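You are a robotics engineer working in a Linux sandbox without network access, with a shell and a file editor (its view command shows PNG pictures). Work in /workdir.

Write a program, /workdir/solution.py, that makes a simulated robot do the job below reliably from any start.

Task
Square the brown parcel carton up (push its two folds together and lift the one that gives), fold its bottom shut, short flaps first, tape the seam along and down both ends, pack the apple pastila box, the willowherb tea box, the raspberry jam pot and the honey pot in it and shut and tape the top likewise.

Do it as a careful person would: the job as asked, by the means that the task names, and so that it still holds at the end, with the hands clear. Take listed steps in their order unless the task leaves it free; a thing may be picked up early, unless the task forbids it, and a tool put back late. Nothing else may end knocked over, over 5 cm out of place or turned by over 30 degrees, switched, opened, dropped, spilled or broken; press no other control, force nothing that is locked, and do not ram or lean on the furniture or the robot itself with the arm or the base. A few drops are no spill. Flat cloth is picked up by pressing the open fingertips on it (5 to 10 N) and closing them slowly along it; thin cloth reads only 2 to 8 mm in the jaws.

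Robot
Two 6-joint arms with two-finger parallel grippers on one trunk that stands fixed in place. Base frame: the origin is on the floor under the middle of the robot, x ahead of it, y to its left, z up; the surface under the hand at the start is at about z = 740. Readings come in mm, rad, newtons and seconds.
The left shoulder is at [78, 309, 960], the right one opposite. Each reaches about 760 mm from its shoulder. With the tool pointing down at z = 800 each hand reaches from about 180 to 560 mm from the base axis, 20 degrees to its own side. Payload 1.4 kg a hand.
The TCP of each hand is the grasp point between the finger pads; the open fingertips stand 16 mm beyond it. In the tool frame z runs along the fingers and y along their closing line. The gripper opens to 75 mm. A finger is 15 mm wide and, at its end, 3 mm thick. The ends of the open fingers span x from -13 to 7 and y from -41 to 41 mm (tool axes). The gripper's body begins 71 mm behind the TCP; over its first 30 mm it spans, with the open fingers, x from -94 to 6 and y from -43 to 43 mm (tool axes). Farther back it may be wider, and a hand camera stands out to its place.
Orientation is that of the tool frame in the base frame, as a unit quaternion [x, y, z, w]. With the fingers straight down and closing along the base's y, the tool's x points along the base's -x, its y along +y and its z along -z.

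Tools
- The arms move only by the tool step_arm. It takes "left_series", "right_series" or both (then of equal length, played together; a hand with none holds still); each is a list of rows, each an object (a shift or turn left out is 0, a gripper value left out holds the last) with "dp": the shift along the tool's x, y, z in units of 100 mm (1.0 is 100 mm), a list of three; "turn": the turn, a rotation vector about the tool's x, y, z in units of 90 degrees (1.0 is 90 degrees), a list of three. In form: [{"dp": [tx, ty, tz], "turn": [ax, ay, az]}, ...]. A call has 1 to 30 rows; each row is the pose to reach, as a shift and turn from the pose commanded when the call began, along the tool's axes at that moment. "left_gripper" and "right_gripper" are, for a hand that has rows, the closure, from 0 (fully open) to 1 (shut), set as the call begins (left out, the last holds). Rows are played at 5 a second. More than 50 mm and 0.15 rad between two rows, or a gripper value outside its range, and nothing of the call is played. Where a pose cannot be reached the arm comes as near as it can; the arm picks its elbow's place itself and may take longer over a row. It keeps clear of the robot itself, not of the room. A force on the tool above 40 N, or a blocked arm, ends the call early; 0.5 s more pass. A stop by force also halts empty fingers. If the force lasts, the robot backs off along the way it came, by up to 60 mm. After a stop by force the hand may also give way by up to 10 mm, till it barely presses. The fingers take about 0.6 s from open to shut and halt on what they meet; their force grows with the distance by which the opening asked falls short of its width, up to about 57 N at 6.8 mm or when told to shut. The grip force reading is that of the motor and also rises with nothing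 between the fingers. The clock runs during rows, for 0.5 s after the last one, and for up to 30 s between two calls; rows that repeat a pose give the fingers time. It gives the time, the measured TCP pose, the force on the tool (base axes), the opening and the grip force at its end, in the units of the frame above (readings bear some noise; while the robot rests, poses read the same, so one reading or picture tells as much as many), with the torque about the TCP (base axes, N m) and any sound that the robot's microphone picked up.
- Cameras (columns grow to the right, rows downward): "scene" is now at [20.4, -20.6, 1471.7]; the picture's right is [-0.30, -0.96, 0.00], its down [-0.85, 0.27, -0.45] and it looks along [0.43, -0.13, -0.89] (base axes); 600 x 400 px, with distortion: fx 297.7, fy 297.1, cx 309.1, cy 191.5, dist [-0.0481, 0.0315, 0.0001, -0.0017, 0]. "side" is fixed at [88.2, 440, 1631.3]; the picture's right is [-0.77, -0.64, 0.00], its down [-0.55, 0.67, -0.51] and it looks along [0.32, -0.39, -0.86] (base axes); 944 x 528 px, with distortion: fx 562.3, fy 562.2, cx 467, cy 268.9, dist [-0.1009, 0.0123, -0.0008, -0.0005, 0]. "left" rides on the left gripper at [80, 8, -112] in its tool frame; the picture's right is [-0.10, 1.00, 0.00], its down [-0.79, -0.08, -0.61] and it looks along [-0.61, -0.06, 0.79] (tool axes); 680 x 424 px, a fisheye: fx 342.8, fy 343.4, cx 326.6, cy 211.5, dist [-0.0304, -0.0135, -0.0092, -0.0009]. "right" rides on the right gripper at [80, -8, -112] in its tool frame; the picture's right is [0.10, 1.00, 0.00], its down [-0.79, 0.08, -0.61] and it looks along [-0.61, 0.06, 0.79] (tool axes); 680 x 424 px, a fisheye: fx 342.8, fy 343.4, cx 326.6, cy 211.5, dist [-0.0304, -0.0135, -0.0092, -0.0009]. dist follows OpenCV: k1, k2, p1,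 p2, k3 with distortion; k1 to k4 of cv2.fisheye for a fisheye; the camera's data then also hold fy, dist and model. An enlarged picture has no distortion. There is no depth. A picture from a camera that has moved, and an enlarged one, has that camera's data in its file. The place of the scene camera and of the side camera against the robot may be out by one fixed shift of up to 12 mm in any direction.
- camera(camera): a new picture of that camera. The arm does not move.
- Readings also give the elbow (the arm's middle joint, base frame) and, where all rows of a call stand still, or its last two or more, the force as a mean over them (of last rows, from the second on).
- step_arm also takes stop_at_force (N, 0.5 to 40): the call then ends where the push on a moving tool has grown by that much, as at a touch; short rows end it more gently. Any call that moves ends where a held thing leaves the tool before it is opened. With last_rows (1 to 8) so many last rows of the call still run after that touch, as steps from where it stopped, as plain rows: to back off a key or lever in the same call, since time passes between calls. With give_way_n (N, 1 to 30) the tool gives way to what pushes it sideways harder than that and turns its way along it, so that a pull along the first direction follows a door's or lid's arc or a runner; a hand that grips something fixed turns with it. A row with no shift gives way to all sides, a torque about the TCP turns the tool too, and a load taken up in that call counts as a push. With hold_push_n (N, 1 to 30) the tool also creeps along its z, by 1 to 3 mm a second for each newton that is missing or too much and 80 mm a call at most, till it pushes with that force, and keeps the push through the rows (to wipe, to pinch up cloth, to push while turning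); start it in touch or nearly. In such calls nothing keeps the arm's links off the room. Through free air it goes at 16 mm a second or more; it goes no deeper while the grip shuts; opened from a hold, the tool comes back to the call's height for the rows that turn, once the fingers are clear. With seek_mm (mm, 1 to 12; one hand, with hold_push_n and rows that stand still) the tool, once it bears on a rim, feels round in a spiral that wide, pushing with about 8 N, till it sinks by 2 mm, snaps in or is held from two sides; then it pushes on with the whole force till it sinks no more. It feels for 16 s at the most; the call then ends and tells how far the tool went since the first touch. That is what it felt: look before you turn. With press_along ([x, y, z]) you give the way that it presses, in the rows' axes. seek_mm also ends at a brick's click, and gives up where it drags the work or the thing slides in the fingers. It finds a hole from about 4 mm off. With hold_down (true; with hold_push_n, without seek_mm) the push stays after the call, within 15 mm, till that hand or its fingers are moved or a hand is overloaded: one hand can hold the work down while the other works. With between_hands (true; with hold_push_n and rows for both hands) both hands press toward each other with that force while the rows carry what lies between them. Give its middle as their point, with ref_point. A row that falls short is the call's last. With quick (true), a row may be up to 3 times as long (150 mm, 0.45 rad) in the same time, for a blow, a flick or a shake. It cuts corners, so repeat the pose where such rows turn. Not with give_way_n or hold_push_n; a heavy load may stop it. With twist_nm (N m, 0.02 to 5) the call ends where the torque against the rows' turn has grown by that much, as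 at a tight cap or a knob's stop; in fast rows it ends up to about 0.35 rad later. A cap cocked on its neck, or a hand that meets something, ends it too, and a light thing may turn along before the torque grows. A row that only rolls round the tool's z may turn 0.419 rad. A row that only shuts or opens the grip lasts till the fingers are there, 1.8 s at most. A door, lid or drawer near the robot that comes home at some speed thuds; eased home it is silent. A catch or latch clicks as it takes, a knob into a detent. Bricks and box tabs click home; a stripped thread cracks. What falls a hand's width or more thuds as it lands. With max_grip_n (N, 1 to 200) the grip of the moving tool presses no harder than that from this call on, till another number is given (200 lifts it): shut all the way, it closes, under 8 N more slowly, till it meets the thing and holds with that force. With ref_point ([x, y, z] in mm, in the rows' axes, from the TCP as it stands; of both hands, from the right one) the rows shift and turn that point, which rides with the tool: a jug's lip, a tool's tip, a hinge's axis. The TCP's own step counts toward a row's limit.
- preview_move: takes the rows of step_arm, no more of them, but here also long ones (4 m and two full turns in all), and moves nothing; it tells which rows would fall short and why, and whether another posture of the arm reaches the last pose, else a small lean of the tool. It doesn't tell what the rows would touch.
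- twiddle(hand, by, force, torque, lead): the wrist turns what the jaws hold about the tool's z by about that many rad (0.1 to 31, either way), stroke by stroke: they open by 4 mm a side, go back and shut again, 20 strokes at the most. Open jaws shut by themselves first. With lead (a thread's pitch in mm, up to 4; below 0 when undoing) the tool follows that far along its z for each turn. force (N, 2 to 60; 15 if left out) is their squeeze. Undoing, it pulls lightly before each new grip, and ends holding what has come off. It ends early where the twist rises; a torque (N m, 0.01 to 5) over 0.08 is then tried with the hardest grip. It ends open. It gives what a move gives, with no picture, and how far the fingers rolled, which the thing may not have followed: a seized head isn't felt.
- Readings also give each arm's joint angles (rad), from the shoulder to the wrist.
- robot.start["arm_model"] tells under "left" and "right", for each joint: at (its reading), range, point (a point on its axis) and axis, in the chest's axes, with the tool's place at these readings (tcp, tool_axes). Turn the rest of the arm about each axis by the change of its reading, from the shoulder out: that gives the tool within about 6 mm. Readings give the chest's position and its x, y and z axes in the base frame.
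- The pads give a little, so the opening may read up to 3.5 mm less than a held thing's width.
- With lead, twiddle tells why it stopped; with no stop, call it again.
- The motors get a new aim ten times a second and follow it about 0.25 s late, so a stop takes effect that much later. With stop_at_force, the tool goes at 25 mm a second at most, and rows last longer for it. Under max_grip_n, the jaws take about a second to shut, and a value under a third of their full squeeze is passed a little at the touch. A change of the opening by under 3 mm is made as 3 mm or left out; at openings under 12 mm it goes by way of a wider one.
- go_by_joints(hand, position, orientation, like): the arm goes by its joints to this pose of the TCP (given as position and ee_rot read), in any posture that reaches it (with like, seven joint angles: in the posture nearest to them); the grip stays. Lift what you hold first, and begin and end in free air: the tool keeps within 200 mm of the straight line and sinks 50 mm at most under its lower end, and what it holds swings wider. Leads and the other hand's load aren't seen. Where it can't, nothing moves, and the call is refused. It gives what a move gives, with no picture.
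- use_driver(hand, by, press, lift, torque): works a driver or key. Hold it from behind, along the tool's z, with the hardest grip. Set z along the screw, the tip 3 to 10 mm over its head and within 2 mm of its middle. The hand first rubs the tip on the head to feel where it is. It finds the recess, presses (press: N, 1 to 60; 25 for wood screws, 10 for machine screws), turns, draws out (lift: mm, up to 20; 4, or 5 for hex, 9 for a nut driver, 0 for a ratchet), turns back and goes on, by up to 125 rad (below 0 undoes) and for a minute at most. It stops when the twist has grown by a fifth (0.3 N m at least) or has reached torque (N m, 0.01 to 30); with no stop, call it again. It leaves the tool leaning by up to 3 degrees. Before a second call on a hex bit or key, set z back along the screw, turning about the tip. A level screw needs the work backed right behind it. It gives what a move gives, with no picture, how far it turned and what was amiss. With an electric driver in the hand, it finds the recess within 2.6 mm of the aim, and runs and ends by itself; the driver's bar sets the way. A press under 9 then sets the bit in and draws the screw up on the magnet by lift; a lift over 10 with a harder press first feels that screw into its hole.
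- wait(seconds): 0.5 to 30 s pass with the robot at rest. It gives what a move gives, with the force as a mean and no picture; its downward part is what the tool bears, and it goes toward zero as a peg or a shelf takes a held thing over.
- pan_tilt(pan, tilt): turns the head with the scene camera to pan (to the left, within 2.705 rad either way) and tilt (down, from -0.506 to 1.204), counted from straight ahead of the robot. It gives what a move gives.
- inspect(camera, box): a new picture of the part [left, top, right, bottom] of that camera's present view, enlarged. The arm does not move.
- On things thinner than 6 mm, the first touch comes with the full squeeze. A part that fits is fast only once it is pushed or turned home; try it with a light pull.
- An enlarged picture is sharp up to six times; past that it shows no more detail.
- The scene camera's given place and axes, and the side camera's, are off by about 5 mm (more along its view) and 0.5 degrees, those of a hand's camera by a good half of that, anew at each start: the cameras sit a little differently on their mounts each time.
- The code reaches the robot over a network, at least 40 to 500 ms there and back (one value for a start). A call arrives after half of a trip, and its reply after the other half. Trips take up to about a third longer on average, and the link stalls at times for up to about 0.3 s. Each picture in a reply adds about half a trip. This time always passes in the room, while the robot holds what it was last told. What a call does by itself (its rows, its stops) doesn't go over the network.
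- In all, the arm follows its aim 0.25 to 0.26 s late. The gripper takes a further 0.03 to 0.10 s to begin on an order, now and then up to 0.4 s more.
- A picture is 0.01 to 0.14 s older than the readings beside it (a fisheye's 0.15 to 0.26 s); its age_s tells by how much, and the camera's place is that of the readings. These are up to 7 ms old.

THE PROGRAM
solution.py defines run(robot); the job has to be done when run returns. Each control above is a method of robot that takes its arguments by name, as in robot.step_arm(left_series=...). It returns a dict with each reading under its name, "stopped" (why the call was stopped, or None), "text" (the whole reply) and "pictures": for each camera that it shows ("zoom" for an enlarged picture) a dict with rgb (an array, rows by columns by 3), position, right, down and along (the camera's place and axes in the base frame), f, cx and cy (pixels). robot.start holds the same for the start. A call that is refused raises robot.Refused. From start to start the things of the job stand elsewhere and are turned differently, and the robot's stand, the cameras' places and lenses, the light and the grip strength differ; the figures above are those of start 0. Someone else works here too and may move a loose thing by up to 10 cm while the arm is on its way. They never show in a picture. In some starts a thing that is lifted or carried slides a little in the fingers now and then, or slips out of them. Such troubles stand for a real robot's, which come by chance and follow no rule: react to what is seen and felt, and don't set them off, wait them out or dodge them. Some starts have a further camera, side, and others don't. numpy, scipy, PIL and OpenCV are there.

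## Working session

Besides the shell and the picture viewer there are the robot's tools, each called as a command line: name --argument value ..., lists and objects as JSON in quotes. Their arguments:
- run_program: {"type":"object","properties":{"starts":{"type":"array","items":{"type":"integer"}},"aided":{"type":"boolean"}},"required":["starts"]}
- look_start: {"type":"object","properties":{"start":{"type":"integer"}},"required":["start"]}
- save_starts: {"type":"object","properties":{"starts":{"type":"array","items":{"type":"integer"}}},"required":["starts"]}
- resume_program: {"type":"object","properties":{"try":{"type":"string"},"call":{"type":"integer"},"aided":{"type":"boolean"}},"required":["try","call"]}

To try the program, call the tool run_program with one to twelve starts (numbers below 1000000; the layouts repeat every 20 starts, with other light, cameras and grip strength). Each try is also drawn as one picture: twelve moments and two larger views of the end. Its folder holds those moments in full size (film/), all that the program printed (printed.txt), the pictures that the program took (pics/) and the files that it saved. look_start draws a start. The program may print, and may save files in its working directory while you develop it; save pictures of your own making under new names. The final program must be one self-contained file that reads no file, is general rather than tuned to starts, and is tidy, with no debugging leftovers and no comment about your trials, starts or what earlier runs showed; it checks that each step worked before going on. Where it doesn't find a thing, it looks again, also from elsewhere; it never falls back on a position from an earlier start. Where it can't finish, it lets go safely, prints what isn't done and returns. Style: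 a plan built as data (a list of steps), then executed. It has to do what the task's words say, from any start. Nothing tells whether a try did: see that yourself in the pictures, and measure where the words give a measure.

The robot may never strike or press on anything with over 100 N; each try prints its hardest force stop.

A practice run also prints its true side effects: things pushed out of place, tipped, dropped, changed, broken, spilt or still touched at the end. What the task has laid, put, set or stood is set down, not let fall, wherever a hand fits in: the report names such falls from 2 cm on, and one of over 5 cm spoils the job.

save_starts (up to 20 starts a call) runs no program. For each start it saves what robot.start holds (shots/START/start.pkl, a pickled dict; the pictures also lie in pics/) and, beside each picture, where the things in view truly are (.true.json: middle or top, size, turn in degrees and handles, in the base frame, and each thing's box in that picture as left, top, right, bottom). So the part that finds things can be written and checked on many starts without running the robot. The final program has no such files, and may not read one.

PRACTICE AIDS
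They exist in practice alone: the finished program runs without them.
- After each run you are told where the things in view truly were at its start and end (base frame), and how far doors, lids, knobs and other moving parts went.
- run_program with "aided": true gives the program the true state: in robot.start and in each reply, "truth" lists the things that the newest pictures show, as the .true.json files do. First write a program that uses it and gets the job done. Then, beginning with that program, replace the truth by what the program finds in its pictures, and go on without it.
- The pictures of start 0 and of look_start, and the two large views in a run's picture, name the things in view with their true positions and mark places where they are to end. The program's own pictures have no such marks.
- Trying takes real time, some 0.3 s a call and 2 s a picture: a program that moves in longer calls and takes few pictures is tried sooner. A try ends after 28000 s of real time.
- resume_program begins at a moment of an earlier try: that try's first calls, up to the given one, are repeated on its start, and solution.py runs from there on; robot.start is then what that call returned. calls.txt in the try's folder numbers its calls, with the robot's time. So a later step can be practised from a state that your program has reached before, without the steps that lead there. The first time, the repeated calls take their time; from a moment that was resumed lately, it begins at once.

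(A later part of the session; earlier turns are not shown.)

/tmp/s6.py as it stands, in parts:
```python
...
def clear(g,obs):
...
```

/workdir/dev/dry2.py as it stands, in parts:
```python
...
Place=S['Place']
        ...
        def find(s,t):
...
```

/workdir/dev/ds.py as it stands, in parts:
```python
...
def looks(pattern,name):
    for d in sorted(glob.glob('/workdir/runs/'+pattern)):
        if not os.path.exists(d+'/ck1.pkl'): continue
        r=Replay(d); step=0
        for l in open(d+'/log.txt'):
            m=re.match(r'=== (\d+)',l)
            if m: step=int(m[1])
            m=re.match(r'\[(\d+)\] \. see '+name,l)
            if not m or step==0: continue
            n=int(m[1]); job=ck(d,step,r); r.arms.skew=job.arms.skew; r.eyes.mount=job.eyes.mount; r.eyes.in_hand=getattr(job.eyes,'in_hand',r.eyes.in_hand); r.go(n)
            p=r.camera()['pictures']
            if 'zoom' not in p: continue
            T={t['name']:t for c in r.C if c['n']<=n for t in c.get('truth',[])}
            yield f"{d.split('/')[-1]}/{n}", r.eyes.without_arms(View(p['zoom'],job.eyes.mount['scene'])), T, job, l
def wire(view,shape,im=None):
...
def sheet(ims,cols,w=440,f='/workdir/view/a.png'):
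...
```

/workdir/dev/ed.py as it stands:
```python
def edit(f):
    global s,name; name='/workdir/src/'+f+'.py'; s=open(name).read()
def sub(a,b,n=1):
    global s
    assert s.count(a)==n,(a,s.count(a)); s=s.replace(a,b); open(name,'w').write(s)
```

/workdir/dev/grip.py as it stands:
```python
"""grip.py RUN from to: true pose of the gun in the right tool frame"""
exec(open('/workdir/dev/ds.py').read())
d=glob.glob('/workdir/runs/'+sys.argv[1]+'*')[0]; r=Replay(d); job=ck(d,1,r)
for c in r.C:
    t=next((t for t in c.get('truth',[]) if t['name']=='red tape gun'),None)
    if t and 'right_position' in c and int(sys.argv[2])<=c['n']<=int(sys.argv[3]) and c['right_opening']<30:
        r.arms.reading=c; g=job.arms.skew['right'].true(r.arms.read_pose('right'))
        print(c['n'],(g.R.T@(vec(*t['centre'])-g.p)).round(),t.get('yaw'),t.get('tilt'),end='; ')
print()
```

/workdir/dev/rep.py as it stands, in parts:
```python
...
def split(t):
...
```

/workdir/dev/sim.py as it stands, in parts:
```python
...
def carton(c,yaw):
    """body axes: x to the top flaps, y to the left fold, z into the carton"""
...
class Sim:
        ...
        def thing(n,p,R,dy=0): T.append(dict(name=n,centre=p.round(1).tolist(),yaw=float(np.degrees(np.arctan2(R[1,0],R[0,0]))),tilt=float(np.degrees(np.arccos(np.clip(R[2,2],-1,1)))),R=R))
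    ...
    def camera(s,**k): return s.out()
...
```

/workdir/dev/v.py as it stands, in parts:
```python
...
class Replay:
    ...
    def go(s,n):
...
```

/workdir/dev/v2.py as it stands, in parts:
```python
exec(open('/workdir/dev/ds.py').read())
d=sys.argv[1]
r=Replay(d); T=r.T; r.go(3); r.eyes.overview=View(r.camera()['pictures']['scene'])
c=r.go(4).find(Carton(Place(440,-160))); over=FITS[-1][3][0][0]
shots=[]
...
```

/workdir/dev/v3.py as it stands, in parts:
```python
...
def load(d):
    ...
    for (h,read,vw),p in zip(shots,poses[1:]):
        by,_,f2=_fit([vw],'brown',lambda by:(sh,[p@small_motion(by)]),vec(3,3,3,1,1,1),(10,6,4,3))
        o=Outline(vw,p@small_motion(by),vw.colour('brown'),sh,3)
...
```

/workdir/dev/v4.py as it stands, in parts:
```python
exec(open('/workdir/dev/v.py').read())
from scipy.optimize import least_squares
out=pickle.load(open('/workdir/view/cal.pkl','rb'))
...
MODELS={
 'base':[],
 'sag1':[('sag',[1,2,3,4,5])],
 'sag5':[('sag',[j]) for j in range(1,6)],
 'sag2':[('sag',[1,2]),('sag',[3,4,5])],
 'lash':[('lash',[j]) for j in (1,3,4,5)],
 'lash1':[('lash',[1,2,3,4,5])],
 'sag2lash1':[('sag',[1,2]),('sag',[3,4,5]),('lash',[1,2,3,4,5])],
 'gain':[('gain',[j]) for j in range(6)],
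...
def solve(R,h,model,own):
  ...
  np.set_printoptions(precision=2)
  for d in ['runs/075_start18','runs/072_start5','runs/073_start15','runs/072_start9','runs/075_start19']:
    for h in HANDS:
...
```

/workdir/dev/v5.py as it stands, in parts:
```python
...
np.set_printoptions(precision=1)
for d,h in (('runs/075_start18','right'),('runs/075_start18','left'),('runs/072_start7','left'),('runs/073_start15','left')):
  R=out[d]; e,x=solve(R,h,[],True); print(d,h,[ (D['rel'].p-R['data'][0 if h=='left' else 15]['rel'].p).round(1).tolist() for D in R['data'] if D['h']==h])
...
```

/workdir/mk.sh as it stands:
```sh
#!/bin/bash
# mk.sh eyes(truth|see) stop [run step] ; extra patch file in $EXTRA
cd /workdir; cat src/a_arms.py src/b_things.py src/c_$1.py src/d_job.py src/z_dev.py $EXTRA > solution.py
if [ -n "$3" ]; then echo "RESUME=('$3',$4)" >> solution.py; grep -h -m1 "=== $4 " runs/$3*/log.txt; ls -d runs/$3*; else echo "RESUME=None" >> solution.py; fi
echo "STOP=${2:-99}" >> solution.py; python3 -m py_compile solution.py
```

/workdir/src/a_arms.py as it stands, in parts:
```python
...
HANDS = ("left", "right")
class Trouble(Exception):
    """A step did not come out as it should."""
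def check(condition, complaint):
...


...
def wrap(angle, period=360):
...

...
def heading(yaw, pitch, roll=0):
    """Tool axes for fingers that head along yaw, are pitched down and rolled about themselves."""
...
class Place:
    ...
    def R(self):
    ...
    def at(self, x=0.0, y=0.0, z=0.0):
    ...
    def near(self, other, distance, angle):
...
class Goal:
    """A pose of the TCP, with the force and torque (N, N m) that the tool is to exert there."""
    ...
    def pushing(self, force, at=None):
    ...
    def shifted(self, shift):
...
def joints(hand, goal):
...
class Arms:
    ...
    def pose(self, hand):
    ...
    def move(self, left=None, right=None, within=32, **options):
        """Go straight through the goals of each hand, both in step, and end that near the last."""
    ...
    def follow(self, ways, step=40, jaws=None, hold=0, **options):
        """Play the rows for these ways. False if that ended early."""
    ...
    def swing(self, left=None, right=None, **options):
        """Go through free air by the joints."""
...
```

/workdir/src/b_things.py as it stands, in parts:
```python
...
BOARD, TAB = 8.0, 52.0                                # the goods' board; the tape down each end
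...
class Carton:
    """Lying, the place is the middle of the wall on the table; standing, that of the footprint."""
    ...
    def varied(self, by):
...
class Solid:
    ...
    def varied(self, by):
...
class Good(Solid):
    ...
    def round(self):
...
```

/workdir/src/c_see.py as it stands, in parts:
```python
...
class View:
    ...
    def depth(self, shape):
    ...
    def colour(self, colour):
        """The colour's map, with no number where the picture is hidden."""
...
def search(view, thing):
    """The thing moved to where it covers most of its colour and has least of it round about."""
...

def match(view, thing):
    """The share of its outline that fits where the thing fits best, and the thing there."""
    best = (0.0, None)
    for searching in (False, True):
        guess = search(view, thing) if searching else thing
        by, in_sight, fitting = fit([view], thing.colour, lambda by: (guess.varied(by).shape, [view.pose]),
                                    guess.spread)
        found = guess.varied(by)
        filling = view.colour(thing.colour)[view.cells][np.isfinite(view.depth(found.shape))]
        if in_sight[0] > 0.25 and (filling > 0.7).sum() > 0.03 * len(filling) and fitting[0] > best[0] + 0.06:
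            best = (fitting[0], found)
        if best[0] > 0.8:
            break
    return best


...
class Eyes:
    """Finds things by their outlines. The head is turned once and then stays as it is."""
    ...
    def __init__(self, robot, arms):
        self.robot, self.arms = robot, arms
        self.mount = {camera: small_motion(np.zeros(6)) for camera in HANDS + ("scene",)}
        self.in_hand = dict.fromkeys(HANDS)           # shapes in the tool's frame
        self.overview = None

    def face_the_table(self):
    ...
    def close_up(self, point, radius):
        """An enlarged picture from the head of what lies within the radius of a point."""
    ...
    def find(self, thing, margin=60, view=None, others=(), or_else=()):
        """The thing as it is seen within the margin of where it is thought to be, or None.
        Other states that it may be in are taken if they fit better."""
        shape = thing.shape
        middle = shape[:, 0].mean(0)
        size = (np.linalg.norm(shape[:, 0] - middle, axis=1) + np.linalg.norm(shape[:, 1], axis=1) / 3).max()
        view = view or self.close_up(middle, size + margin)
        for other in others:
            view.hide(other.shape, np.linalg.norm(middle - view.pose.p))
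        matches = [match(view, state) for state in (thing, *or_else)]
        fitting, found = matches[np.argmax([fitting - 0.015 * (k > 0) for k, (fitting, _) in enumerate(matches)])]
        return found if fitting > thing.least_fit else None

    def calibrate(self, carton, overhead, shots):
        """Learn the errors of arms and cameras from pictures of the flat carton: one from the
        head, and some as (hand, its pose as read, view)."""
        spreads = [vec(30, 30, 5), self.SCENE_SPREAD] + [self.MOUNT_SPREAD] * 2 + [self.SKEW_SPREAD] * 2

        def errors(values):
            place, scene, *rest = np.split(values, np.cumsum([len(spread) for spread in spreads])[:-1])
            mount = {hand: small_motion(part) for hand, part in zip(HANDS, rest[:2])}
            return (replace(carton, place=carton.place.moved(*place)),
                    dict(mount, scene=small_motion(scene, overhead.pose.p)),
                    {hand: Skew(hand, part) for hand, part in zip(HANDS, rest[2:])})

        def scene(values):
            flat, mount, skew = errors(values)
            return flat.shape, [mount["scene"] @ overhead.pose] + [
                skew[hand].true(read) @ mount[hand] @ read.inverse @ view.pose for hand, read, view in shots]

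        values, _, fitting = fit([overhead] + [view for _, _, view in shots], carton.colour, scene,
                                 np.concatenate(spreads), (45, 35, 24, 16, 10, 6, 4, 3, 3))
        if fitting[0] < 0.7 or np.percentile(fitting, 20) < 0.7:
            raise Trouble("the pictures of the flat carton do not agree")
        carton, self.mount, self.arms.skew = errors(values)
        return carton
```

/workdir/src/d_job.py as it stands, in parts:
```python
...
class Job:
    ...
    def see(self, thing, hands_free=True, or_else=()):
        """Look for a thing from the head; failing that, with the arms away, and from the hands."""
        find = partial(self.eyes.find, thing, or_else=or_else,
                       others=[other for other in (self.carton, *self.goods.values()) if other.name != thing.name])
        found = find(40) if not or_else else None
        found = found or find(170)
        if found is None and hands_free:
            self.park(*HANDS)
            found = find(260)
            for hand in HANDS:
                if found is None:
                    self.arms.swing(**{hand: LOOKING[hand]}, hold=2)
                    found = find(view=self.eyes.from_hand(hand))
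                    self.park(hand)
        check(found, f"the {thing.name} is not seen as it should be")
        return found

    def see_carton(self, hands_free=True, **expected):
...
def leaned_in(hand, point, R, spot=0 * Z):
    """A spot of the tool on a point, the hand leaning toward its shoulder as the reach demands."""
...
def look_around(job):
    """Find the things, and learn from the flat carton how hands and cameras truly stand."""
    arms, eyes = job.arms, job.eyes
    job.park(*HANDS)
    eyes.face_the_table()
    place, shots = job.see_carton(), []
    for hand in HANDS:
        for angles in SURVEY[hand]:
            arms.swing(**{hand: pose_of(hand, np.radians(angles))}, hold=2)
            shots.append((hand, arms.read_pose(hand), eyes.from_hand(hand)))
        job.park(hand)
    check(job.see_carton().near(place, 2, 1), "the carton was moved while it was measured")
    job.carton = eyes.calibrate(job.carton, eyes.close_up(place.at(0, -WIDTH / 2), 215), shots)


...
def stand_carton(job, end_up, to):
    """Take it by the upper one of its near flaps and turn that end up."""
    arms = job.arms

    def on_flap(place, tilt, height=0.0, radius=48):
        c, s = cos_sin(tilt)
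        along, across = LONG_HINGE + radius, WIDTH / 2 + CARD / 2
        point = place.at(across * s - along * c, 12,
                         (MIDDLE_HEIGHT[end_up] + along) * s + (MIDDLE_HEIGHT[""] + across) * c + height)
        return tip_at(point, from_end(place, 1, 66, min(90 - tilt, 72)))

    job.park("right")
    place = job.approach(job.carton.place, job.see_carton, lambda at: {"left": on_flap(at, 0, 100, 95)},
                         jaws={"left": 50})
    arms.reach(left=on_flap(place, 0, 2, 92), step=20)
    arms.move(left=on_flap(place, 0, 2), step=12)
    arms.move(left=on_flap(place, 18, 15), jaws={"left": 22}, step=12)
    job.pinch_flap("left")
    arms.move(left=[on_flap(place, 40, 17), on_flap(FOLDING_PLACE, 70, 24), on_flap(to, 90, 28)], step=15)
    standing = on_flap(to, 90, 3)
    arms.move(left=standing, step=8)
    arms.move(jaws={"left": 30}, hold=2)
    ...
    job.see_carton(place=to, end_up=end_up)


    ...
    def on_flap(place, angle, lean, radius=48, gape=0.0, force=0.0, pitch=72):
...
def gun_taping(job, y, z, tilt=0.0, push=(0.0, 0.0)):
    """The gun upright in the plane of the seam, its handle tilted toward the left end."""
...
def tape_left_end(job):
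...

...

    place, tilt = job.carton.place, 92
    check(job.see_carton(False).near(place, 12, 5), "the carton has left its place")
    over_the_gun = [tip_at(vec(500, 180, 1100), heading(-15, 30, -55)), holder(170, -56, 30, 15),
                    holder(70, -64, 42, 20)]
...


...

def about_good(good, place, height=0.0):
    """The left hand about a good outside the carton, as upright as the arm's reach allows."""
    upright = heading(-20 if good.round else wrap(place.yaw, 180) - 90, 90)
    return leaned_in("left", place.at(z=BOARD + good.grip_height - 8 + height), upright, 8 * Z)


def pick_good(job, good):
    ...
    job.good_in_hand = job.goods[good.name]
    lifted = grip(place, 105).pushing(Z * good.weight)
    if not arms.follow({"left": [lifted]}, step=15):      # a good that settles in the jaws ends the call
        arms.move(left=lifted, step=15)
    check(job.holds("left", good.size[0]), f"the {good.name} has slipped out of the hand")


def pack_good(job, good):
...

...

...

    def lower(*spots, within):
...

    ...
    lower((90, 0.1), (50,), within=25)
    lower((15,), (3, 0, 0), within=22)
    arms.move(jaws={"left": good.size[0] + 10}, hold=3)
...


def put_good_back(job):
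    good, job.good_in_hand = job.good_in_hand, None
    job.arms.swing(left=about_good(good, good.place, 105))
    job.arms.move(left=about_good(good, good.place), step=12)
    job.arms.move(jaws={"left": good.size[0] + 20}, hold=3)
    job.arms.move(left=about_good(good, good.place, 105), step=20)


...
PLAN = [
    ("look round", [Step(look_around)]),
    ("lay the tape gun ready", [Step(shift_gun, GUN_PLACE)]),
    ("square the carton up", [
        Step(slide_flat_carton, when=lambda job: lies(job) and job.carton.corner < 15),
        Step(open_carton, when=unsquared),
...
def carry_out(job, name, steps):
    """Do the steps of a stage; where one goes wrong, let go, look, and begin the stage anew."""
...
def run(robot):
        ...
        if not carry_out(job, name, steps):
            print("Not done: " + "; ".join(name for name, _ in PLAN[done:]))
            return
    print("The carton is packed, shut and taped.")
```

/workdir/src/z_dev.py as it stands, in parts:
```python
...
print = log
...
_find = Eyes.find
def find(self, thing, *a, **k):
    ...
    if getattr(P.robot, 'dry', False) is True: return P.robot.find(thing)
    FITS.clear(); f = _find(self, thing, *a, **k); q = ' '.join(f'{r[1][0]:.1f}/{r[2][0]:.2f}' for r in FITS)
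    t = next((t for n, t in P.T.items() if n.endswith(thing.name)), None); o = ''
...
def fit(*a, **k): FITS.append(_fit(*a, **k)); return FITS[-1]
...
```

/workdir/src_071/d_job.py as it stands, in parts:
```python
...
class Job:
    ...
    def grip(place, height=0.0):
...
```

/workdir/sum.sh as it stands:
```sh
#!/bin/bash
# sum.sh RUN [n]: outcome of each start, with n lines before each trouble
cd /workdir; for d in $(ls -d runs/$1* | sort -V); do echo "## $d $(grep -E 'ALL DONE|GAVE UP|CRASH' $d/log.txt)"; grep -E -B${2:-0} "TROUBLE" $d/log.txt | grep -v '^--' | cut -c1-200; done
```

```bash
cd /workdir && cat > /tmp/e.py <<'EOF'
exec(open('/workdir/dev/ed.py').read())
edit('d_job')
sub('''    place, tilt = job.carton.place, 92
    check(job.see_carton(False).near(place, 12, 5), "the carton has left its place")
''','''    tilt = 92
''')
sub("np.radians(angles))}, hold=2)","np.radians(angles))}, hold=6)")
sub("LOOKING[hand]}, hold=2)","LOOKING[hand]}, hold=6)")
sub("on_flap(at, 0, 100, 95)","on_flap(at, 0, 100, 88)")
sub("on_flap(place, 0, 2, 92)","on_flap(place, 0, 2, 85)")
sub('''def about_good(good, place, height=0.0):
    """The left hand about a good outside the carton, as upright as the arm's reach allows."""
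    upright = heading(-20 if good.round else wrap(place.yaw, 180) - 90, 90)
    return leaned_in("left", place.at(z=BOARD + good.grip_height - 8 + height), upright, 8 * Z)
''','''def about_good(good, place, height=0.0, held=False):
    """The left hand about a good outside the carton, as upright as the arm's reach allows. Once
    held, the good leans with the hand, about its foot."""
    upright = heading(-20 if good.round else wrap(place.yaw, 180) - 90, 90)
    pivot = good.grip_height if held else 8
    return leaned_in("left", place.at(z=BOARD + good.grip_height - pivot + height), upright, pivot * Z)
''')
sub('''    lifted = grip(place, 105).pushing(Z * good.weight)
    if not arms.follow({"left": [lifted]}, step=15):      # a good that settles in the jaws ends the call
        arms.move(left=lifted, step=15)
''','''    settled, lifted = (grip(place, height, True).pushing(Z * good.weight) for height in (12, 105))
    arms.follow({"left": [settled]}, step=5, hold=5)      # ends early if the jaws close further
    arms.move(left=lifted, step=15)
''')
sub("lower((15,), (3, 0, 0), within=22)","lower((15,), (3, 0, 0), within=28)")
sub('''    job.arms.swing(left=about_good(good, good.place, 105))
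    job.arms.move(left=about_good(good, good.place), step=12)
''','''    job.arms.swing(left=about_good(good, good.place, 105, True))
    job.arms.move(left=about_good(good, good.place, 0, True), step=12)
''')
sub('''            print("Not done: " + "; ".join(name for name, _ in PLAN[done:]))
            return
''','''            tidied = job.gun_home is None or carry_out(job, *PLAN[-1])
            print("Not done: " + "; ".join(name for name, _ in PLAN[done:-1 if tidied else None]))
            return
''')
edit('c_see')
sub('''def match(view, thing):
    """The share of its outline that fits where the thing fits best, and the thing there."""
    best = (0.0, None)
    for searching in (False, True):
        guess = search(view, thing) if searching else thing
        by, in_sight, fitting = fit([view], thing.colour, lambda by: (guess.varied(by).shape, [view.pose]),
                                    guess.spread)
        found = guess.varied(by)
        filling = view.colour(thing.colour)[view.cells][np.isfinite(view.depth(found.shape))]
        if in_sight[0] > 0.25 and (filling > 0.7).sum() > 0.03 * len(filling) and fitting[0] > best[0] + 0.06:
            best = (fitting[0], found)
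''','''def match(view, thing, doubt):
    """The share of its outline that fits where the thing fits best, and the thing there. The
    camera may be farther off or nearer by the doubt."""
    def scene(by):
        return guess.varied(by[1:]).shape, [view.pose.shifted(view.pose.R[:, 2] * by[0])]

    best = (0.0, None)
    for searching, least_in_sight in ((False, 0.15), (True, 0.25)):
        guess = search(view, thing) if searching else thing
        by, (in_sight,), (fitting,) = fit([view], thing.colour, scene, np.r_[doubt, guess.spread])
        found = guess.varied(by[1:])
        filling = view.colour(thing.colour)[view.cells][np.isfinite(view.depth(found.shape))]
        if in_sight > least_in_sight and (filling > 0.7).sum() > 0.03 * len(filling) and fitting > best[0] + 0.06:
            best = (fitting, found)
''')
sub('''        self.overview = None
''','''        self.overview, self.doubt = None, 15.0
''')
sub("match(view, state) for","match(view, state, self.doubt) for")
sub('''        if fitting[0] < 0.7 or np.percentile(fitting, 20) < 0.7:
            raise Trouble("the pictures of the flat carton do not agree")
        carton, self.mount, self.arms.skew = errors(values)
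''','''        check(min(fitting[0], *fitting[1:].reshape(len(HANDS), -1).mean(1)) > 0.6,
              "the pictures of the flat carton do not agree")
        (carton, self.mount, self.arms.skew), self.doubt = errors(values), 0.0
''')
edit('z_dev')
sub("FITS.clear(); f = _find(self, thing, *a, **k); q = ' '.join(f'{r[1][0]:.1f}/{r[2][0]:.2f}' for r in FITS)","FITS.clear(); f = _find(self, thing, *a, **k); q = ' '.join(f'{r[1][0]:.1f}/{r[2][0]:.2f}' for r in FITS[:4])")
EOF
python3 /tmp/e.py && cat > /tmp/x.py <<'EOF'
_tg=take_gun
def take_gun(job):
    _tg(job); r=job.arms.robot; r.camera(camera='right'); job.eyes.close_up(job.arms.pose('right').p,220)
    job.arms.swing(right=gun_taping(job,-260,20),hold=3); r.camera(camera='right'); job.eyes.close_up(job.arms.pose('right').p-60*Z,200)
for n,ss in PLAN:
    for s in ss:
        if s.action is _tg: s.action=take_gun
EOF
EXTRA=/tmp/x.py ./mk.sh see && python3 dev/dry2.py 18 11 | tail -8; sed -i 's/c=r.go(4).find/c=r.go(4).find/' dev/v2.py; cat > /tmp/t.py <<'EOF'
exec(open('/workdir/dev/ds.py').read())
for d in ('073_start12','075_start19','075_start18','072_start7'):
    r=Replay('/workdir/runs/'+d); c=r.go(4).find(Carton(Place(440,-160))); print(d,c.place,FITS[-1][0][0],FITS[-1][2])
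EOF
python3 /tmp/t.py
```

```text
   !! gap (24, 'heel', 'shelf+10')    [169] stand_carton:1036 L(27
   !! gap (24, 'heel', 'shelf+10')    [170] stand_carton:1036 L(27
   !! gap (18, 'heel', 'willo', '+10')    [181] pick_good:1401 L(505,1
   !! gap (18, 'heel', 'willo', '+10')    [182] pick_good:1402 L(505,1
   !! gap (-13, 'cam', 'carton+10')    [245] leave_end_walls:1065 L
   !! gap (14, 'finger', 'carton+10')    [256] fold_right_flap:1139 L
=== 47 @350 ALL DONE t=822
Traceback (most recent call last):
  File "/tmp/t.py", line 3, in <module>
    r=Replay('/workdir/runs/'+d); c=r.go(4).find(Carton(Place(440,-160))); print(d,c.place,FITS[-1][0][0],FITS[-1][2])
                                    ~~~~~~~~~~~~^^^^^^^^^^^^^^^^^^^^^^^^^
  File "<string>", line 772, in find
  File "<string>", line 748, in close_up
AttributeError: 'NoneType' object has no attribute 'focus'
```

```bash
cd /workdir && sed -i "s/r=Replay('\/workdir\/runs\/'+d);/r=Replay('\/workdir\/runs\/'+d); r.go(3); r.eyes.overview=View(r.camera()['pictures']['scene']);/" /tmp/t.py && python3 /tmp/t.py
```

```text
073_start12 Place(x=np.float64(467.89504681920283), y=np.float64(-171.25311343176543), yaw=np.float64(-17.61915802187444)) 14.471751565268367 [1.]
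075_start19 Place(x=np.float64(430.35763050245527), y=np.float64(-183.73089887764843), yaw=np.float64(-10.654832637760796)) 16.944395416305817 [1.]
075_start18 Place(x=np.float64(457.486445451334), y=np.float64(-148.02789253451428), yaw=np.float64(11.659222843318684)) -0.6080633285325542 [1.]
072_start7 Place(x=np.float64(426.8806624045), y=np.float64(-193.54703006819867), yaw=np.float64(4.776933479488781)) 7.390075246625417 [1.]
```

run_program --starts '[18,11]' --aided true

```text
start 18: the program ran to its end; ended at 650 s after 304 calls; force stops 0; side effects: none; picture: runs/076_start18/film.png
truly, at the start (base frame, mm): brown parcel carton middle [459.0, -155.0, 742.0], turned -79.0 degrees; apple pastila box middle [487.0, 107.0, 765.0], turned -91.0 degrees; brown parcel carton inside top [415.0, -163.0, 813.0], turned -79.0 degrees; willowherb tea box middle [571.0, 105.0, 783.0], turned -91.0 degrees; raspberry jam pot middle [400.0, 152.0, 785.0], turned -91.0 degrees; honey pot middle [398.0, 64.0, 785.0], turned -91.0 degrees; brown parcel carton left bottom flap middle [372.0, -141.0, 748.0], turned to 0.0 degrees (shut 90.0, open 0.0); brown parcel carton front bottom flap middle [374.0, -171.0, 742.0], turned to 0.0 degrees (shut 90.0, open 0.0); brown parcel carton left wall middle [453.0, -125.0, 748.0], turned to 2.0 degrees (shut 90.0, open 0.0); parcel goods board middle [479.0, 107.0, 744.0], turned -91.0 degrees; brown parcel carton back bottom flap middle [401.0, -309.0, 751.0], turned to 0.0 degrees (shut 90.0, open 0.0); brown parcel carton right bottom flap middle [410.0, -337.0, 744.0], turned to -0.0 degrees (shut 90.0, open 0.0); brown parcel carton back wall middle [485.0, -292.0, 751.0], turned to 178.0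 degrees (shut 90.0, open 0.0); brown parcel carton left top flap middle [534.0, -109.0, 748.0], turned to 0.0 degrees (shut 90.0, open 0.0); brown parcel carton front top flap middle [543.0, -138.0, 742.0], turned to 0.0 degrees (shut 90.0, open 0.0); brown parcel carton right wall middle [491.0, -322.0, 744.0], turned to 2.0 degrees (shut 90.0, open 0.0)
truly, at the end (base frame, mm): brown parcel carton middle [353.0, -148.0, 861.0], turned -94.0 degrees; apple pastila box middle [487.0, 107.0, 765.0], turned -91.0 degrees; brown parcel carton inside top [424.0, -153.0, 906.0], turned -94.0 degrees; willowherb tea box middle [571.0, 105.0, 783.0], turned -91.0 degrees; raspberry jam pot middle [400.0, 152.0, 785.0], turned -91.0 degrees; honey pot middle [398.0, 64.0, 785.0], turned -91.0 degrees; radio tuning knob middle [392.0, -802.0, 946.0], turned to 0.0 degrees (shut 0.0, open 270.0); red tape gun middle [411.0, -610.0, 769.0], turned 38.0 degrees; radio volume knob middle [438.0, -802.0, 946.0], turned to 0.0 degrees (shut 0.0, open 270.0); brown parcel carton right wall middle [417.0, -254.0, 861.0], turned to 89.9 degrees (shut 90.0, open 0.0); brown parcel carton right bottom flap middle [420.0, -219.0, 910.0], turned to 86.9 degrees (shut 90.0, open 0.0); radio middle [490.0, -854.0, 986.0], turned -180.0 degrees; brown parcel carton right top flap middle [417.0, -254.0, 779.0], turned to -0.0 degrees (shut 90.0, open 0.0)
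truly, parts that move: brown parcel carton left bottom flap turns from 90 (shut) to 0 (open) degrees: 0 at the start, -1.3 to 104.9 on the way, 86.9 at the end; brown parcel carton front bottom flap turns from 90 (shut) to 0 (open) degrees: 0 at the start, -1.4 to 90.3 on the way, 51.6 at the end; brown parcel carton left wall turns from 90 (shut) to 0 (open) degrees: 2 at the start, 2 to 135 on the way, 89.9 at the end; brown parcel carton back bottom flap turns from 90 (shut) to 0 (open) degrees: 0 at the start, -3.6 to 90.3 on the way, 51.5 at the end; brown parcel carton right bottom flap turns from 90 (shut) to 0 (open) degrees: -0 at the start, -0 to 99.4 on the way, 86.9 at the end; brown parcel carton back wall turns from 90 (shut) to 0 (open) degrees: 178 at the start, 45 to 178 on the way, 90.1 at the end; brown parcel carton left top flap turns from 90 (shut) to 0 (open) degrees: 0 at the start, 0 to 1.5 on the way, 1.3 at the end; brown parcel carton front top flap turns from 90 (shut) to 0 (open) degrees: 0 at the start, -1.1 to 1.5 on the way, 0.9 at the end

start 11: the program ran to its end; ended at 994 s after 454 calls; force stops 0; side effects: none; picture: runs/076_start11/film.png
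truly, at the start (base frame, mm): brown parcel carton middle [467.0, -142.0, 742.0], turned -90.0 degrees; apple pastila box middle [506.0, 104.0, 765.0], turned -118.0 degrees; brown parcel carton inside top [423.0, -142.0, 813.0], turned -90.0 degrees; willowherb tea box middle [580.0, 65.0, 783.0], turned -118.0 degrees; raspberry jam pot middle [449.0, 184.0, 785.0], turned -118.0 degrees; honey pot middle [408.0, 107.0, 785.0], turned -118.0 degrees; brown parcel carton back bottom flap middle [381.0, -282.0, 751.0], turned to 0.0 degrees (shut 90.0, open 0.0); brown parcel carton front bottom flap middle [381.0, -142.0, 742.0], turned to 0.0 degrees (shut 90.0, open 0.0); brown parcel carton left bottom flap middle [385.0, -112.0, 748.0], turned to 0.0 degrees (shut 90.0, open 0.0); brown parcel carton back wall middle [467.0, -281.0, 751.0], turned to 178.0 degrees (shut 90.0, open 0.0); brown parcel carton left wall middle [467.0, -111.0, 748.0], turned to 2.0 degrees (shut 90.0, open 0.0); brown parcel carton back top flap middle [554.0, -281.0, 751.0], turned to 0.0 degrees (shut 90.0, open 0.0); brown parcel carton left top flap middle [550.0, -111.0, 748.0], turned to 0.0 degrees (shut 90.0, open 0.0); brown parcel carton front top flap middle [554.0, -141.0, 742.0], turned to 0.0 degrees (shut 90.0, open 0.0); parcel goods board middle [499.0, 108.0, 744.0], turned -118.0 degrees
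truly, at the end (base frame, mm): brown parcel carton middle [509.0, -181.0, 792.0], turned -90.0 degrees; apple pastila box middle [404.0, -136.0, 765.0], turned -90.0 degrees; brown parcel carton inside top [437.0, -181.0, 748.0], turned -90.0 degrees; willowherb tea box middle [468.0, -126.0, 782.0], turned -89.0 degrees; raspberry jam pot middle [406.0, -251.0, 784.0], turned -101.0 degrees; honey pot middle [472.0, -237.0, 784.0], turned 79.0 degrees; radio tuning knob middle [391.0, -803.0, 946.0], turned to 0.0 degrees (shut 0.0, open 270.0); red tape gun middle [468.0, -587.0, 769.0], turned -2.0 degrees; radio middle [490.0, -854.0, 986.0], turned 180.0 degrees; brown parcel carton right wall middle [437.0, -283.0, 792.0], turned to 89.9 degrees (shut 90.0, open 0.0); brown parcel carton right top flap middle [437.0, -247.0, 839.0], turned to 90.0 degrees (shut 90.0, open 0.0)
truly, parts that move: brown parcel carton back bottom flap turns from 90 (shut) to 0 (open) degrees: 0 at the start, -4.5 to 90.3 on the way, 90 at the end; brown parcel carton front bottom flap turns from 90 (shut) to 0 (open) degrees: 0 at the start, -0.2 to 90.3 on the way, 90 at the end; brown parcel carton left bottom flap turns from 90 (shut) to 0 (open) degrees: 0 at the start, -1 to 105.1 on the way, 89.7 at the end; brown parcel carton back wall turns from 90 (shut) to 0 (open) degrees: 178 at the start, 45 to 178 on the way, 90.1 at the end; brown parcel carton left wall turns from 90 (shut) to 0 (open) degrees: 2 at the start, 2 to 135 on the way, 89.9 at the end; brown parcel carton back top flap turns from 90 (shut) to 0 (open) degrees: 0 at the start, -1.4 to 90.3 on the way, 90.3 at the end; brown parcel carton left top flap turns from 90 (shut) to 0 (open) degrees: 0 at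 the start, 0 to 104.9 on the way, 90 at the end; brown parcel carton front top flap turns from 90 (shut) to 0 (open) degrees: 0 at the start, -1.7 to 90.3 on the way, 90.3 at the end
```

```bash
cd /workdir && ./sum.sh 076; sed -n '/=== 14 /,/TROUBLE/p' runs/076_start18/log.txt | head -42 | cut -c1-190; python3 dev/grip.py 076_start18 150 200; python3 dev/v3.py runs/076*
```

```text
## runs/076_start11 === 47 @452 ALL DONE t=990
## runs/076_start18 GAVE UP
TROUBLE shut and tape the bottom: the tape gun's roller is off its way
TROUBLE shut and tape the bottom: the tape gun's roller is off its way
TROUBLE shut and tape the bottom: the tape gun's roller is off its way
=== 14 @156 take_gun t=363 cpu=8
[157] park:870 L(282,482,963) e(0,0,-1) F(0,0,-1) o0 R(191,-574,975) e(0,-1,1) F(1,0,0) o0 | c(364,-182,861) y2 t90 fb38 rb85
[158] . see tape gun (416,-608,39) err(-1,-5,1) 1.0/0.80 1.0/0.80
[159] approach:876 R(388,-650,850) e(-4,1,2) F(-2,3,-1) o62 | c(364,-182,861) y2 t90 rb85
[160] . see tape gun (416,-608,39) err(-1,-5,1) 0.8/0.74 0.8/0.74
[161] take_gun:1271 R(388,-651,780) e(-3,-1,2) F(0,0,1) o62 | c(364,-182,861) y2 t90 rb85
[162] take_gun:1271 R(388,-648,775) e(-3,2,-3) F(-3,2,0) o62 | c(364,-182,861) y2 t90 rb85
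[163] take_gun:1272 R(390,-650,748) e(-1,0,0) F(0,1,1) o62 | c(364,-182,861) y2 t90 rb85
[164] take_gun:1273 R(392,-652,747) e(1,-1,-1) F(0,1,0) o22 | c(364,-182,861) y2 t90 rb85
[165] take_gun:1277 R(392,-652,865) e(1,-1,-3) F(-1,1,-5) o22 | c(364,-182,861) y2 t90 rb85
[168] take_gun:1678 R(468,-475,1123) e(-1,-1,0) F(1,-1,-4) o22 | c(364,-182,861) y2 t90 bb35 fb38 rb85
=== 15 @170 tape_seam t=387 cpu=8
[171] tape_seam:1326 L(435,-113,1001) e(0,-1,1) F(-1,1,-1) o75 R(468,-475,1123) e(-1,-1,0) F(1,0,-3) o22 | c(364,-182,861) y2 t90 bb35 fb38 lb86 rb85
[172] . see carton (436,-182,2) err(0,-3,0) k88 f(85,86,35,39) 0.8/0.87
[173] tape_seam:1328 L(435,-127,980) e(0,0,0) F(-3,4,-1) o75 | c(364,-182,861) y2 t90 bb35 fb38 lb86 rb85
[174] tape_seam:1329 L(438,-131,959) e(2,-4,14) F(1,0,2) o75 | c(364,-182,861) y2 t90 bb44 fb51 lb87 rb87
[175] tape_seam:1330 L(437,-131,958) e(1,-4,13) F(0,0,2) o50 | c(366,-181,861) y2 t90 bb56 fb58 lb88 rb87
[176] tape_seam:1331 L(433,-129,917) e(-1,-1,2) F(-1,2,21) o50 | c(366,-181,861) y2 t90
[177] . see carton (438,-182,2) err(1,-3,0) k89 f(90,90,90,90) 0.8/0.85
[178] tape_seam:1334 R(465,-351,1051) e(-1,-2,0) F(1,-2,-3) o22 | c(366,-181,861) y2 t90
[179] press_roller:1311 R(463,-326,1050) e(-2,4,-1) F(3,-5,-4) o22 | c(366,-180,861) y2 t90
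[180] press_roller:1311 R(463,-319,1051) e(-2,1,1) F(2,-6,-5) o22 | c(366,-180,861) y2 t90
[181] tape_seam:1337 R(463,-319,1090) e(-1,1,-3) F(0,-6,-6) o22 | c(366,-180,861) y2 t90
[182] tape_seam:1338 R(463,-312,1128) e(-1,-14,7) F(1,-3,-4) o22 | c(366,-180,861) y2 t90
TROUBLE shut and tape the bottom: the tape gun's roller is off its way
=== 14 @212 take_gun t=467 cpu=10 retry
[213] park:870 L(281,481,963) e(-1,-1,-1) F(-1,0,-1) o0 R(191,-573,973) e(0,0,-1) F(0,0,0) o0 | c(359,-183,861) y0 t90 fb51 rb87
[214] . see tape gun (409,-616,39) err(-1,-5,1) 1.0/0.78 1.0/0.78
[215] approach:876 R(382,-659,851) e(-3,-1,3) F(-1,0,0) o62 | c(359,-183,861) y0 t90 rb87
[216] . see tape gun (409,-616,39) err(-1,-5,1) 0.9/0.75 0.9/0.75
[217] take_gun:1271 R(382,-660,780) e(-2,-2,2) F(0,0,1) o62 | c(359,-183,861) y0 t90 rb87
[218] take_gun:1271 R(383,-656,775) e(-2,2,-3) F(-1,1,0) o62 | c(359,-183,861) y0 t90 rb87
[219] take_gun:1272 R(383,-658,748) e(-1,0,0) F(0,0,2) o62 | c(359,-183,861) y0 t90 rb87
[220] take_gun:1273 R(386,-661,747) e(1,-3,-1) F(0,-2,3) o22 | c(359,-183,861) y0 t90 rb87
[221] take_gun:1277 R(385,-660,864) e(1,-2,-4) F(0,1,-6) o22 | c(359,-183,861) y0 t90 rb87
[224] take_gun:1678 R(452,-479,1125) e(-1,-1,2) F(1,-1,-2) o22 | c(359,-183,861) y0 t90 bb51 fb51 rb87
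=== 15 @226 tape_seam t=492 cpu=11 retry
[227] tape_seam:1326 L(431,-115,1001) e(0,0,1) F(-4,3,-2) o74 R(452,-479,1125) e(-1,-1,2) F(1,-2,-3) o22 | c(359,-183,861) y0 t90 bb51 fb51 lb87 rb87
[228] . see carton (432,-185,0) err(1,-2,0) k89 f(85,86,53,52) 0.8/0.86
[229] tape_seam:1328 L(432,-130,981) e(1,0,1) F(1,0,2) o74 | c(359,-183,861) y0 t90 bb51 fb51 lb87 rb87
[230] tape_seam:1329 L(433,-133,950) e(2,-3,5) F(3,-2,3) o74 | c(360,-184,861) y0 t90 bb57 fb59 lb88 rb88
[231] tape_seam:1330 L(433,-134,950) e(2,-3,5) F(2,-1,2) o50 | c(360,-184,861) y0 t90 bb64 fb66 lb88 rb88
157 [-84. 192. 240.] 38.0 0; 164 [ 50. -31.  -6.] 39.0 0; 165 [ 47. -33.  -3.] 39.0 1; 168 [ 73. -20. -21.] -104.0 90; 171 [ 73. -20. -21.] -105.0 90; 173 [ 73. -20. -21.] -106.0 90; 174 [ 73. -20. -21.] -106.0 90; 175 [ 73. -20. -21.] -106.0 90; 176 [ 73. -19. -21.] -104.0 90; 178 [ 68. -18. -32.] -81.0 90; 179 [ 68. -21. -33.] 82.0 90; 180 [ 68. -22. -33.] -62.0 91; 181 [ 69. -21. -31.] -80.0 90; 182 [ 69. -21. -28.] -61.0 92; 183 [ 69. -21. -27.] -62.0 92; 184 [ 69. -20. -26.] -37.0 92; 185 [ 69. -20. -26.] -37.0 92; 186 [ 69. -19. -26.] -37.0 92; 187 [ 69. -19. -26.] -37.0 92; 188 [ 69. -18. -27.] -33.0 92; 189 [ 72. -15. -23.] -75.0 90; 190 [ 72. -17. -22.] -108.0 90; 191 [ 47. -36.  -5.] 38.0 1; 192 [ 50. -33.  -4.] 38.0 1; 193 [ 49. -32.  -6.] 38.0 1; 
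076_start11 fit [90 95 99 99 99 99] L [-0.4 -1.5  0.9 -3.1 -2.   4.2] -1.0 R [ 0.4 -0.7  0.5  0.5  1.7  2.6] 4.0
076_start18 fit [16 39 41 61 63 99] L [-0.2 -1.6  2.  -0.2 -0.1  2.7] 8.0 R [ 0.9 -0.5  2.2  8.  -2.4 -0.7] 8.0
```

```bash
cd /workdir && cat > /tmp/t.py <<'EOF'
src=open('/workdir/dev/v3.py').read().split('out={}')[0]; exec(src)
r,c,over,shots=load('runs/076_start18')
base=_fit
for reaches,k in (((45,35,24,16,10,6,4,3,3),1),((70,60,45,45,35,35,24,24,16,16,10,6,4,3,3),1),((70,60,45,45,35,35,24,24,16,16,10,6,4,3,3),3)):
    def fit(v,cl,sc,sp,_=None):
        o=base(v,cl,sc,sp*np.r_[[1]*21,[k]*24],reaches); FITS.append(o+((v,cl,sc),)); return o
    try: r.eyes.calibrate(c,over,shots)
    except Trouble as t: print(t)
    v,ins,fi,a=FITS[-1]
    print('fit',(fi*100).astype(int)); print('  L',v[9:15],v[21:33]); print('  R',v[15:21],v[33:])
    if k==1 and len(reaches)==9:
        sh,poses=a[2](v); ims=[]
        for vw,p in list(zip(a[0],poses))[9:]:
            old=vw.pose; vw.pose=p; ims.append(wire(vw,sh)); vw.pose=old
        sheet(ims,4,480)
EOF
python3 /tmp/t.py
```

```text
fit [100 100 100  99  99 100 100  99  39  63  99 100  16 100  41 100  61]
  L [1.8 2.3 6.2 0.1 0.3 0.1] [-0.2 -1.6  2.  -0.2 -0.1  2.7  0.9  2.8  7.6  0.6  0.2 -0. ]
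  R [ 1.1  1.1 -2.7  0.1  0.3 -0. ] [ 0.9 -0.5  2.2  8.  -2.4 -0.7 -1.2 -2.5  8.2 -0.5  0.9  0.1]
fit [100 100 100  99  99 100 100  99  39  64  99 100  16 100  41 100  61]
  L [1.8 2.3 6.2 0.1 0.3 0.1] [-0.2 -1.6  2.  -0.2 -0.1  2.7  0.8  2.8  7.6  0.6  0.2 -0. ]
  R [ 1.1  1.1 -2.7  0.1  0.3 -0. ] [ 0.9 -0.5  2.2  8.  -2.5 -0.7 -1.2 -2.5  8.2 -0.5  0.9  0.1]
fit [100 100 100  99  99 100 100  99  39  67  99 100  14 100  41 100  60]
  L [ 1.8  2.4  6.4  0.1  0.4 -0. ] [ 0.1 -2.4  2.3 -0.3 -0.1  2.7 -2.2  4.2 10.4  1.2  0.6  0. ]
  R [ 1.   1.3 -3.   0.1  0.3 -0. ] [ 1.3 -1.2  2.7  7.9 -2.5 -0.8 -0.6 -1.5  8.9 -0.5  1.3  0.1]
```

View /workdir/view/a.png

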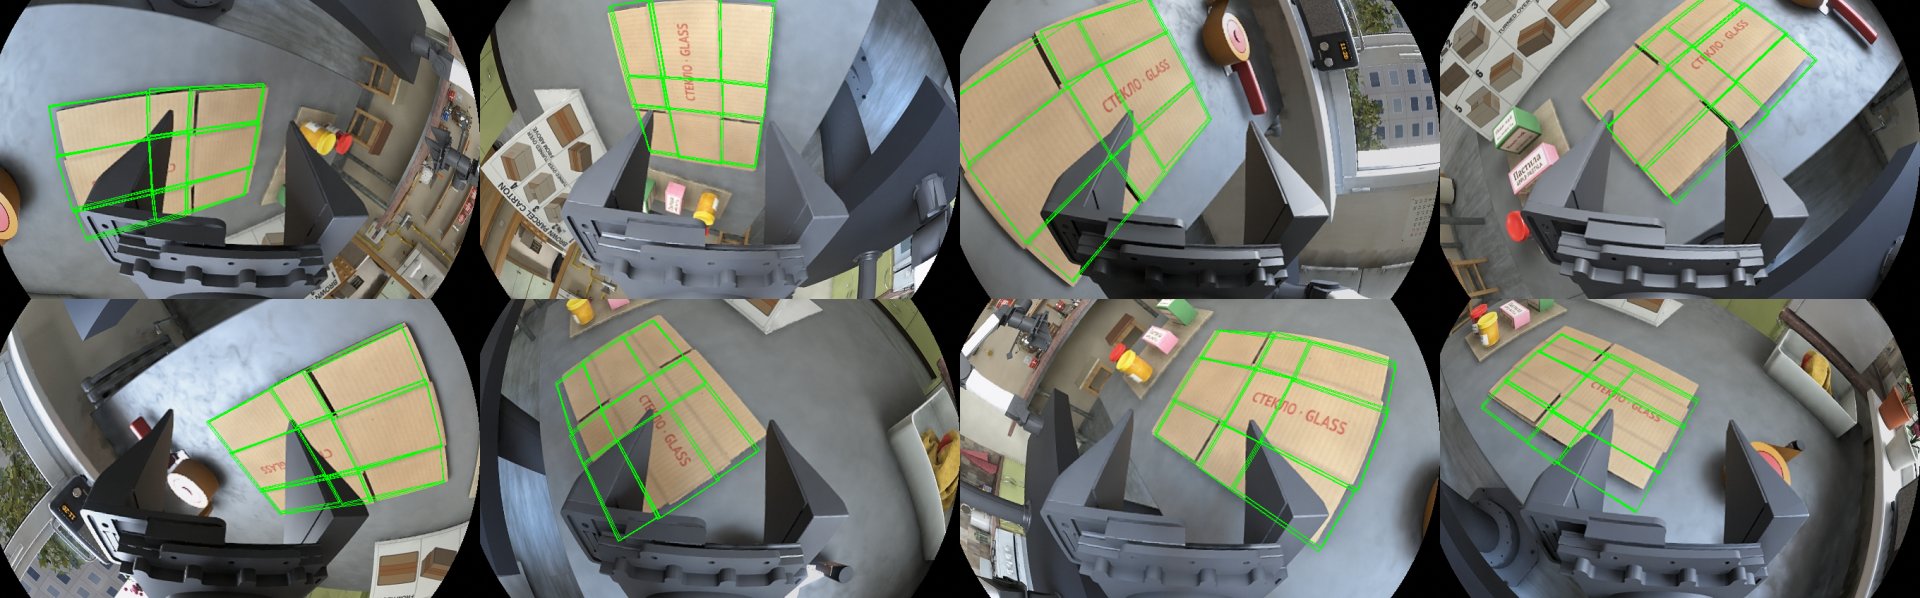

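```bash
cd /workdir && sed -i 's/vec(3,3,3,1,1,1),(10,6,4,3))/vec(10,10,10,1,1,1),(45,30,20,10,6,4,3))/' dev/v3.py && python3 dev/v3.py runs/071_start2 runs/072* runs/073* runs/075_start1[679] runs/076_start18 > /dev/null; cat > dev/v5.py <<'EOF'
exec(open('/workdir/dev/v4.py').read().replace("exec(open('/workdir/dev/v.py').read())","__name__='__main__';exec(open('/workdir/dev/v.py').read());__name__='x'"))
np.set_printoptions(precision=1)
M0,S0=Eyes.MOUNT_SPREAD.copy(),Eyes.SKEW_SPREAD.copy()
for D in out['runs/076_start18']['data'][8:]: print(np.degrees(D['q'] if 'q' in D else joints('right',Goal(*D['read']))).round(), D['cam'][1]@D['by'][:3], D['by'][3:], len(D['pts']))
for d,h in (('runs/076_start18','right'),('runs/072_start6','right'),('runs/073_start15','right'),('runs/072_start4','right')):
  R=out[d]
  for name,m,s in (('as is',1,1),('mount',10,1),('zeros',1,np.r_[[10]*6,[1]*6]),('bshift',1,np.r_[[1]*6,[10]*3,[1]*3]),('all',10,10)):
    Eyes.MOUNT_SPREAD,Eyes.SKEW_SPREAD=M0*m,S0*s
    e,x=solve(R,h,MODELS['sag2lash1'],False); print(d[5:],name,f'{e:.2f}',x)
EOF
python3 dev/v5.py
```

```text
[-10.  17.  99.  74.  66. -27.] [-10.3 -15.2  -3.9] [-1.4  0.3  0.6] 115
[ -14.   -1.  107.   55.   77. -105.] [ -4.9 -10.   -4.5] [-0.1 -0.8 -0.1] 144
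[ 47.  44.  92.  76. 145. -94.] [ 5.8 -5.6 -2.5] [-0.8  0.9  0.7] 108
[ 65.   1. 128.  37. 141. -72.] [-11.9   2.1   0. ] [0.5 1.2 0.8] 127
[ 27.  17. 100.  74. 112.  69.] [ 1.6 -5.7 -0.4] [ 0.2 -0.6  0.2] 131
[-33.  48.  67.  68.  38.  81.] [-25.  -18.5  -4.7] [1.  0.3 0.7] 133
[-41.  31. 121.  59.  29.  94.] [ -5.  -12.2  -3.3] [ 1.1  0.1 -0.1] 151
[-58.   3. 142.  14.  25.  90.] [-34.  -11.3  -5.5] [-0.   0.6  0.9] 262
076_start18 as is 4.08 [  2.9   3.6 -16.2   1.   -0.2  -0.1  -0.5  -3.5   6.2   5.   -2.3  -1.1  -8.4 -11.    1.6  -0.2   1.5  -0.    2.    3.   -1.9]
076_start18 mount 4.07 [  3.7   2.5 -17.6   1.2  -0.4  -3.   -0.6  -3.7   6.3   4.9  -2.3   1.9  -7.4  -8.3   0.7  -0.2   1.3  -0.    2.2   2.6  -1.9]
076_start18 zeros 3.96 [  3.1   5.1 -17.6   1.1  -0.   -0.1  -0.4  -6.    8.7   2.9  -2.3  -0.9  -7.2 -12.2   4.5   0.1   2.8  -0.    2.9   3.7  -2.6]
076_start18 bshift 4.08 [  2.6   3.6 -15.6   1.   -0.1  -0.1  -0.5  -3.2   6.5   4.8  -2.3  -1.2 -10.6 -11.5   0.4  -0.1   1.6  -0.    1.7   3.4  -2.1]
076_start18 all 3.95 [  3.3   6.3 -18.3   1.3   0.   -0.2  -0.5  -6.1   9.2   2.5  -2.3  -0.8  -8.2 -12.3   3.4   0.1   2.9  -0.    2.9   3.9  -2.7]
072_start6 as is 0.66 [ 2.1  0.5 -3.  -0.  -0.4  0.  -0.2 -0.1  0.1  4.  -0.6  1.5 -7.1 -2.9  4.5 -0.3 -0.7 -0.   0.2 -0.7  0.5]
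072_start6 mount 0.66 [ 2.6  0.7 -3.5 -0.  -0.5  0.2 -0.2 -0.1  0.   4.  -0.6  1.3 -6.5 -2.9  4.3 -0.3 -0.8 -0.   0.3 -0.8  0.6]
072_start6 zeros 0.66 [ 2.1  0.5 -3.  -0.  -0.4 -0.  -0.3 -0.1  0.   4.1 -0.6  1.5 -7.  -2.8  4.5 -0.3 -0.7 -0.   0.2 -0.7  0.5]
072_start6 bshift 0.66 [ 1.9  0.6 -2.4  0.  -0.4  0.  -0.2  0.1  0.2  4.  -0.6  1.4 -8.4 -3.   3.9 -0.3 -0.6 -0.   0.  -0.4  0.4]
072_start6 all 0.65 [ 2.4  0.7 -2.9  0.  -0.5  0.  -0.3  0.1  0.1  4.  -0.6  1.5 -8.2 -2.7  3.5 -0.4 -0.8 -0.   0.1 -0.6  0.5]
073_start15 as is 0.64 [ 0.9  1.8  5.2 -0.  -0.2  0.1  0.4  0.7  0.8 -2.8  1.1  3.4  6.9 11.7  5.2 -0.  -1.4  0.   0.2 -0.5  0.5]
073_start15 mount 0.64 [ 0.8  5.3  5.5  0.  -0.3  4.5  0.4  0.7  0.8 -2.8  1.1 -0.9  6.8  8.4  5.5 -0.  -1.4  0.   0.2 -0.5  0.5]
073_start15 zeros 0.65 [ 1.   1.9  5.2 -0.  -0.2  0.1  0.4  1.   1.  -3.   1.1  3.5  6.  11.7  4.1 -0.  -1.4  0.   0.1 -0.3  0.4]
073_start15 bshift 0.63 [ 1.   1.6  5.1 -0.  -0.3  0.1  0.4  0.3  0.7 -2.8  1.1  3.6  9.2 12.   7.9 -0.  -1.3  0.   0.4 -0.8  0.7]
073_start15 all 0.63 [ 1.2  1.9  5.3 -0.  -0.3  0.1  0.4  0.4  0.8 -2.9  1.1  3.5  8.4 11.9  7.2 -0.1 -1.3  0.   0.4 -0.6  0.6]
072_start4 as is 0.80 [ 0.2  3.9  3.7 -0.4 -0.3 -0.  -0.6  0.2 -0.2 -2.2 -1.3  0.3  8.4 -2.4  3.3 -0.5 -0.9 -0.  -0.  -0.6  0.5]
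072_start4 mount 0.80 [ 0.4  3.5  3.9 -0.4 -0.3 -0.3 -0.6  0.3 -0.2 -2.2 -1.3  0.6  8.5 -2.2  3.4 -0.4 -0.9 -0.  -0.  -0.6  0.5]
072_start4 zeros 0.80 [ 0.2  3.8  3.8 -0.4 -0.3 -0.  -0.7  0.4 -0.2 -2.2 -1.3  0.3  8.1 -2.3  2.9 -0.5 -0.9 -0.  -0.1 -0.5  0.5]
072_start4 bshift 0.78 [ 0.3  3.7  3.5 -0.4 -0.3 -0.  -0.5 -0.2 -0.4 -2.1 -1.2  0.4 10.8 -2.5  5.8 -0.4 -0.8 -0.   0.2 -0.9  0.6]
072_start4 all 0.78 [ 0.5  3.5  3.7 -0.4 -0.4 -0.  -0.5 -0.2 -0.5 -2.1 -1.3  0.4 10.9 -2.3  6.1 -0.5 -0.8 -0.   0.2 -0.9  0.7]
```

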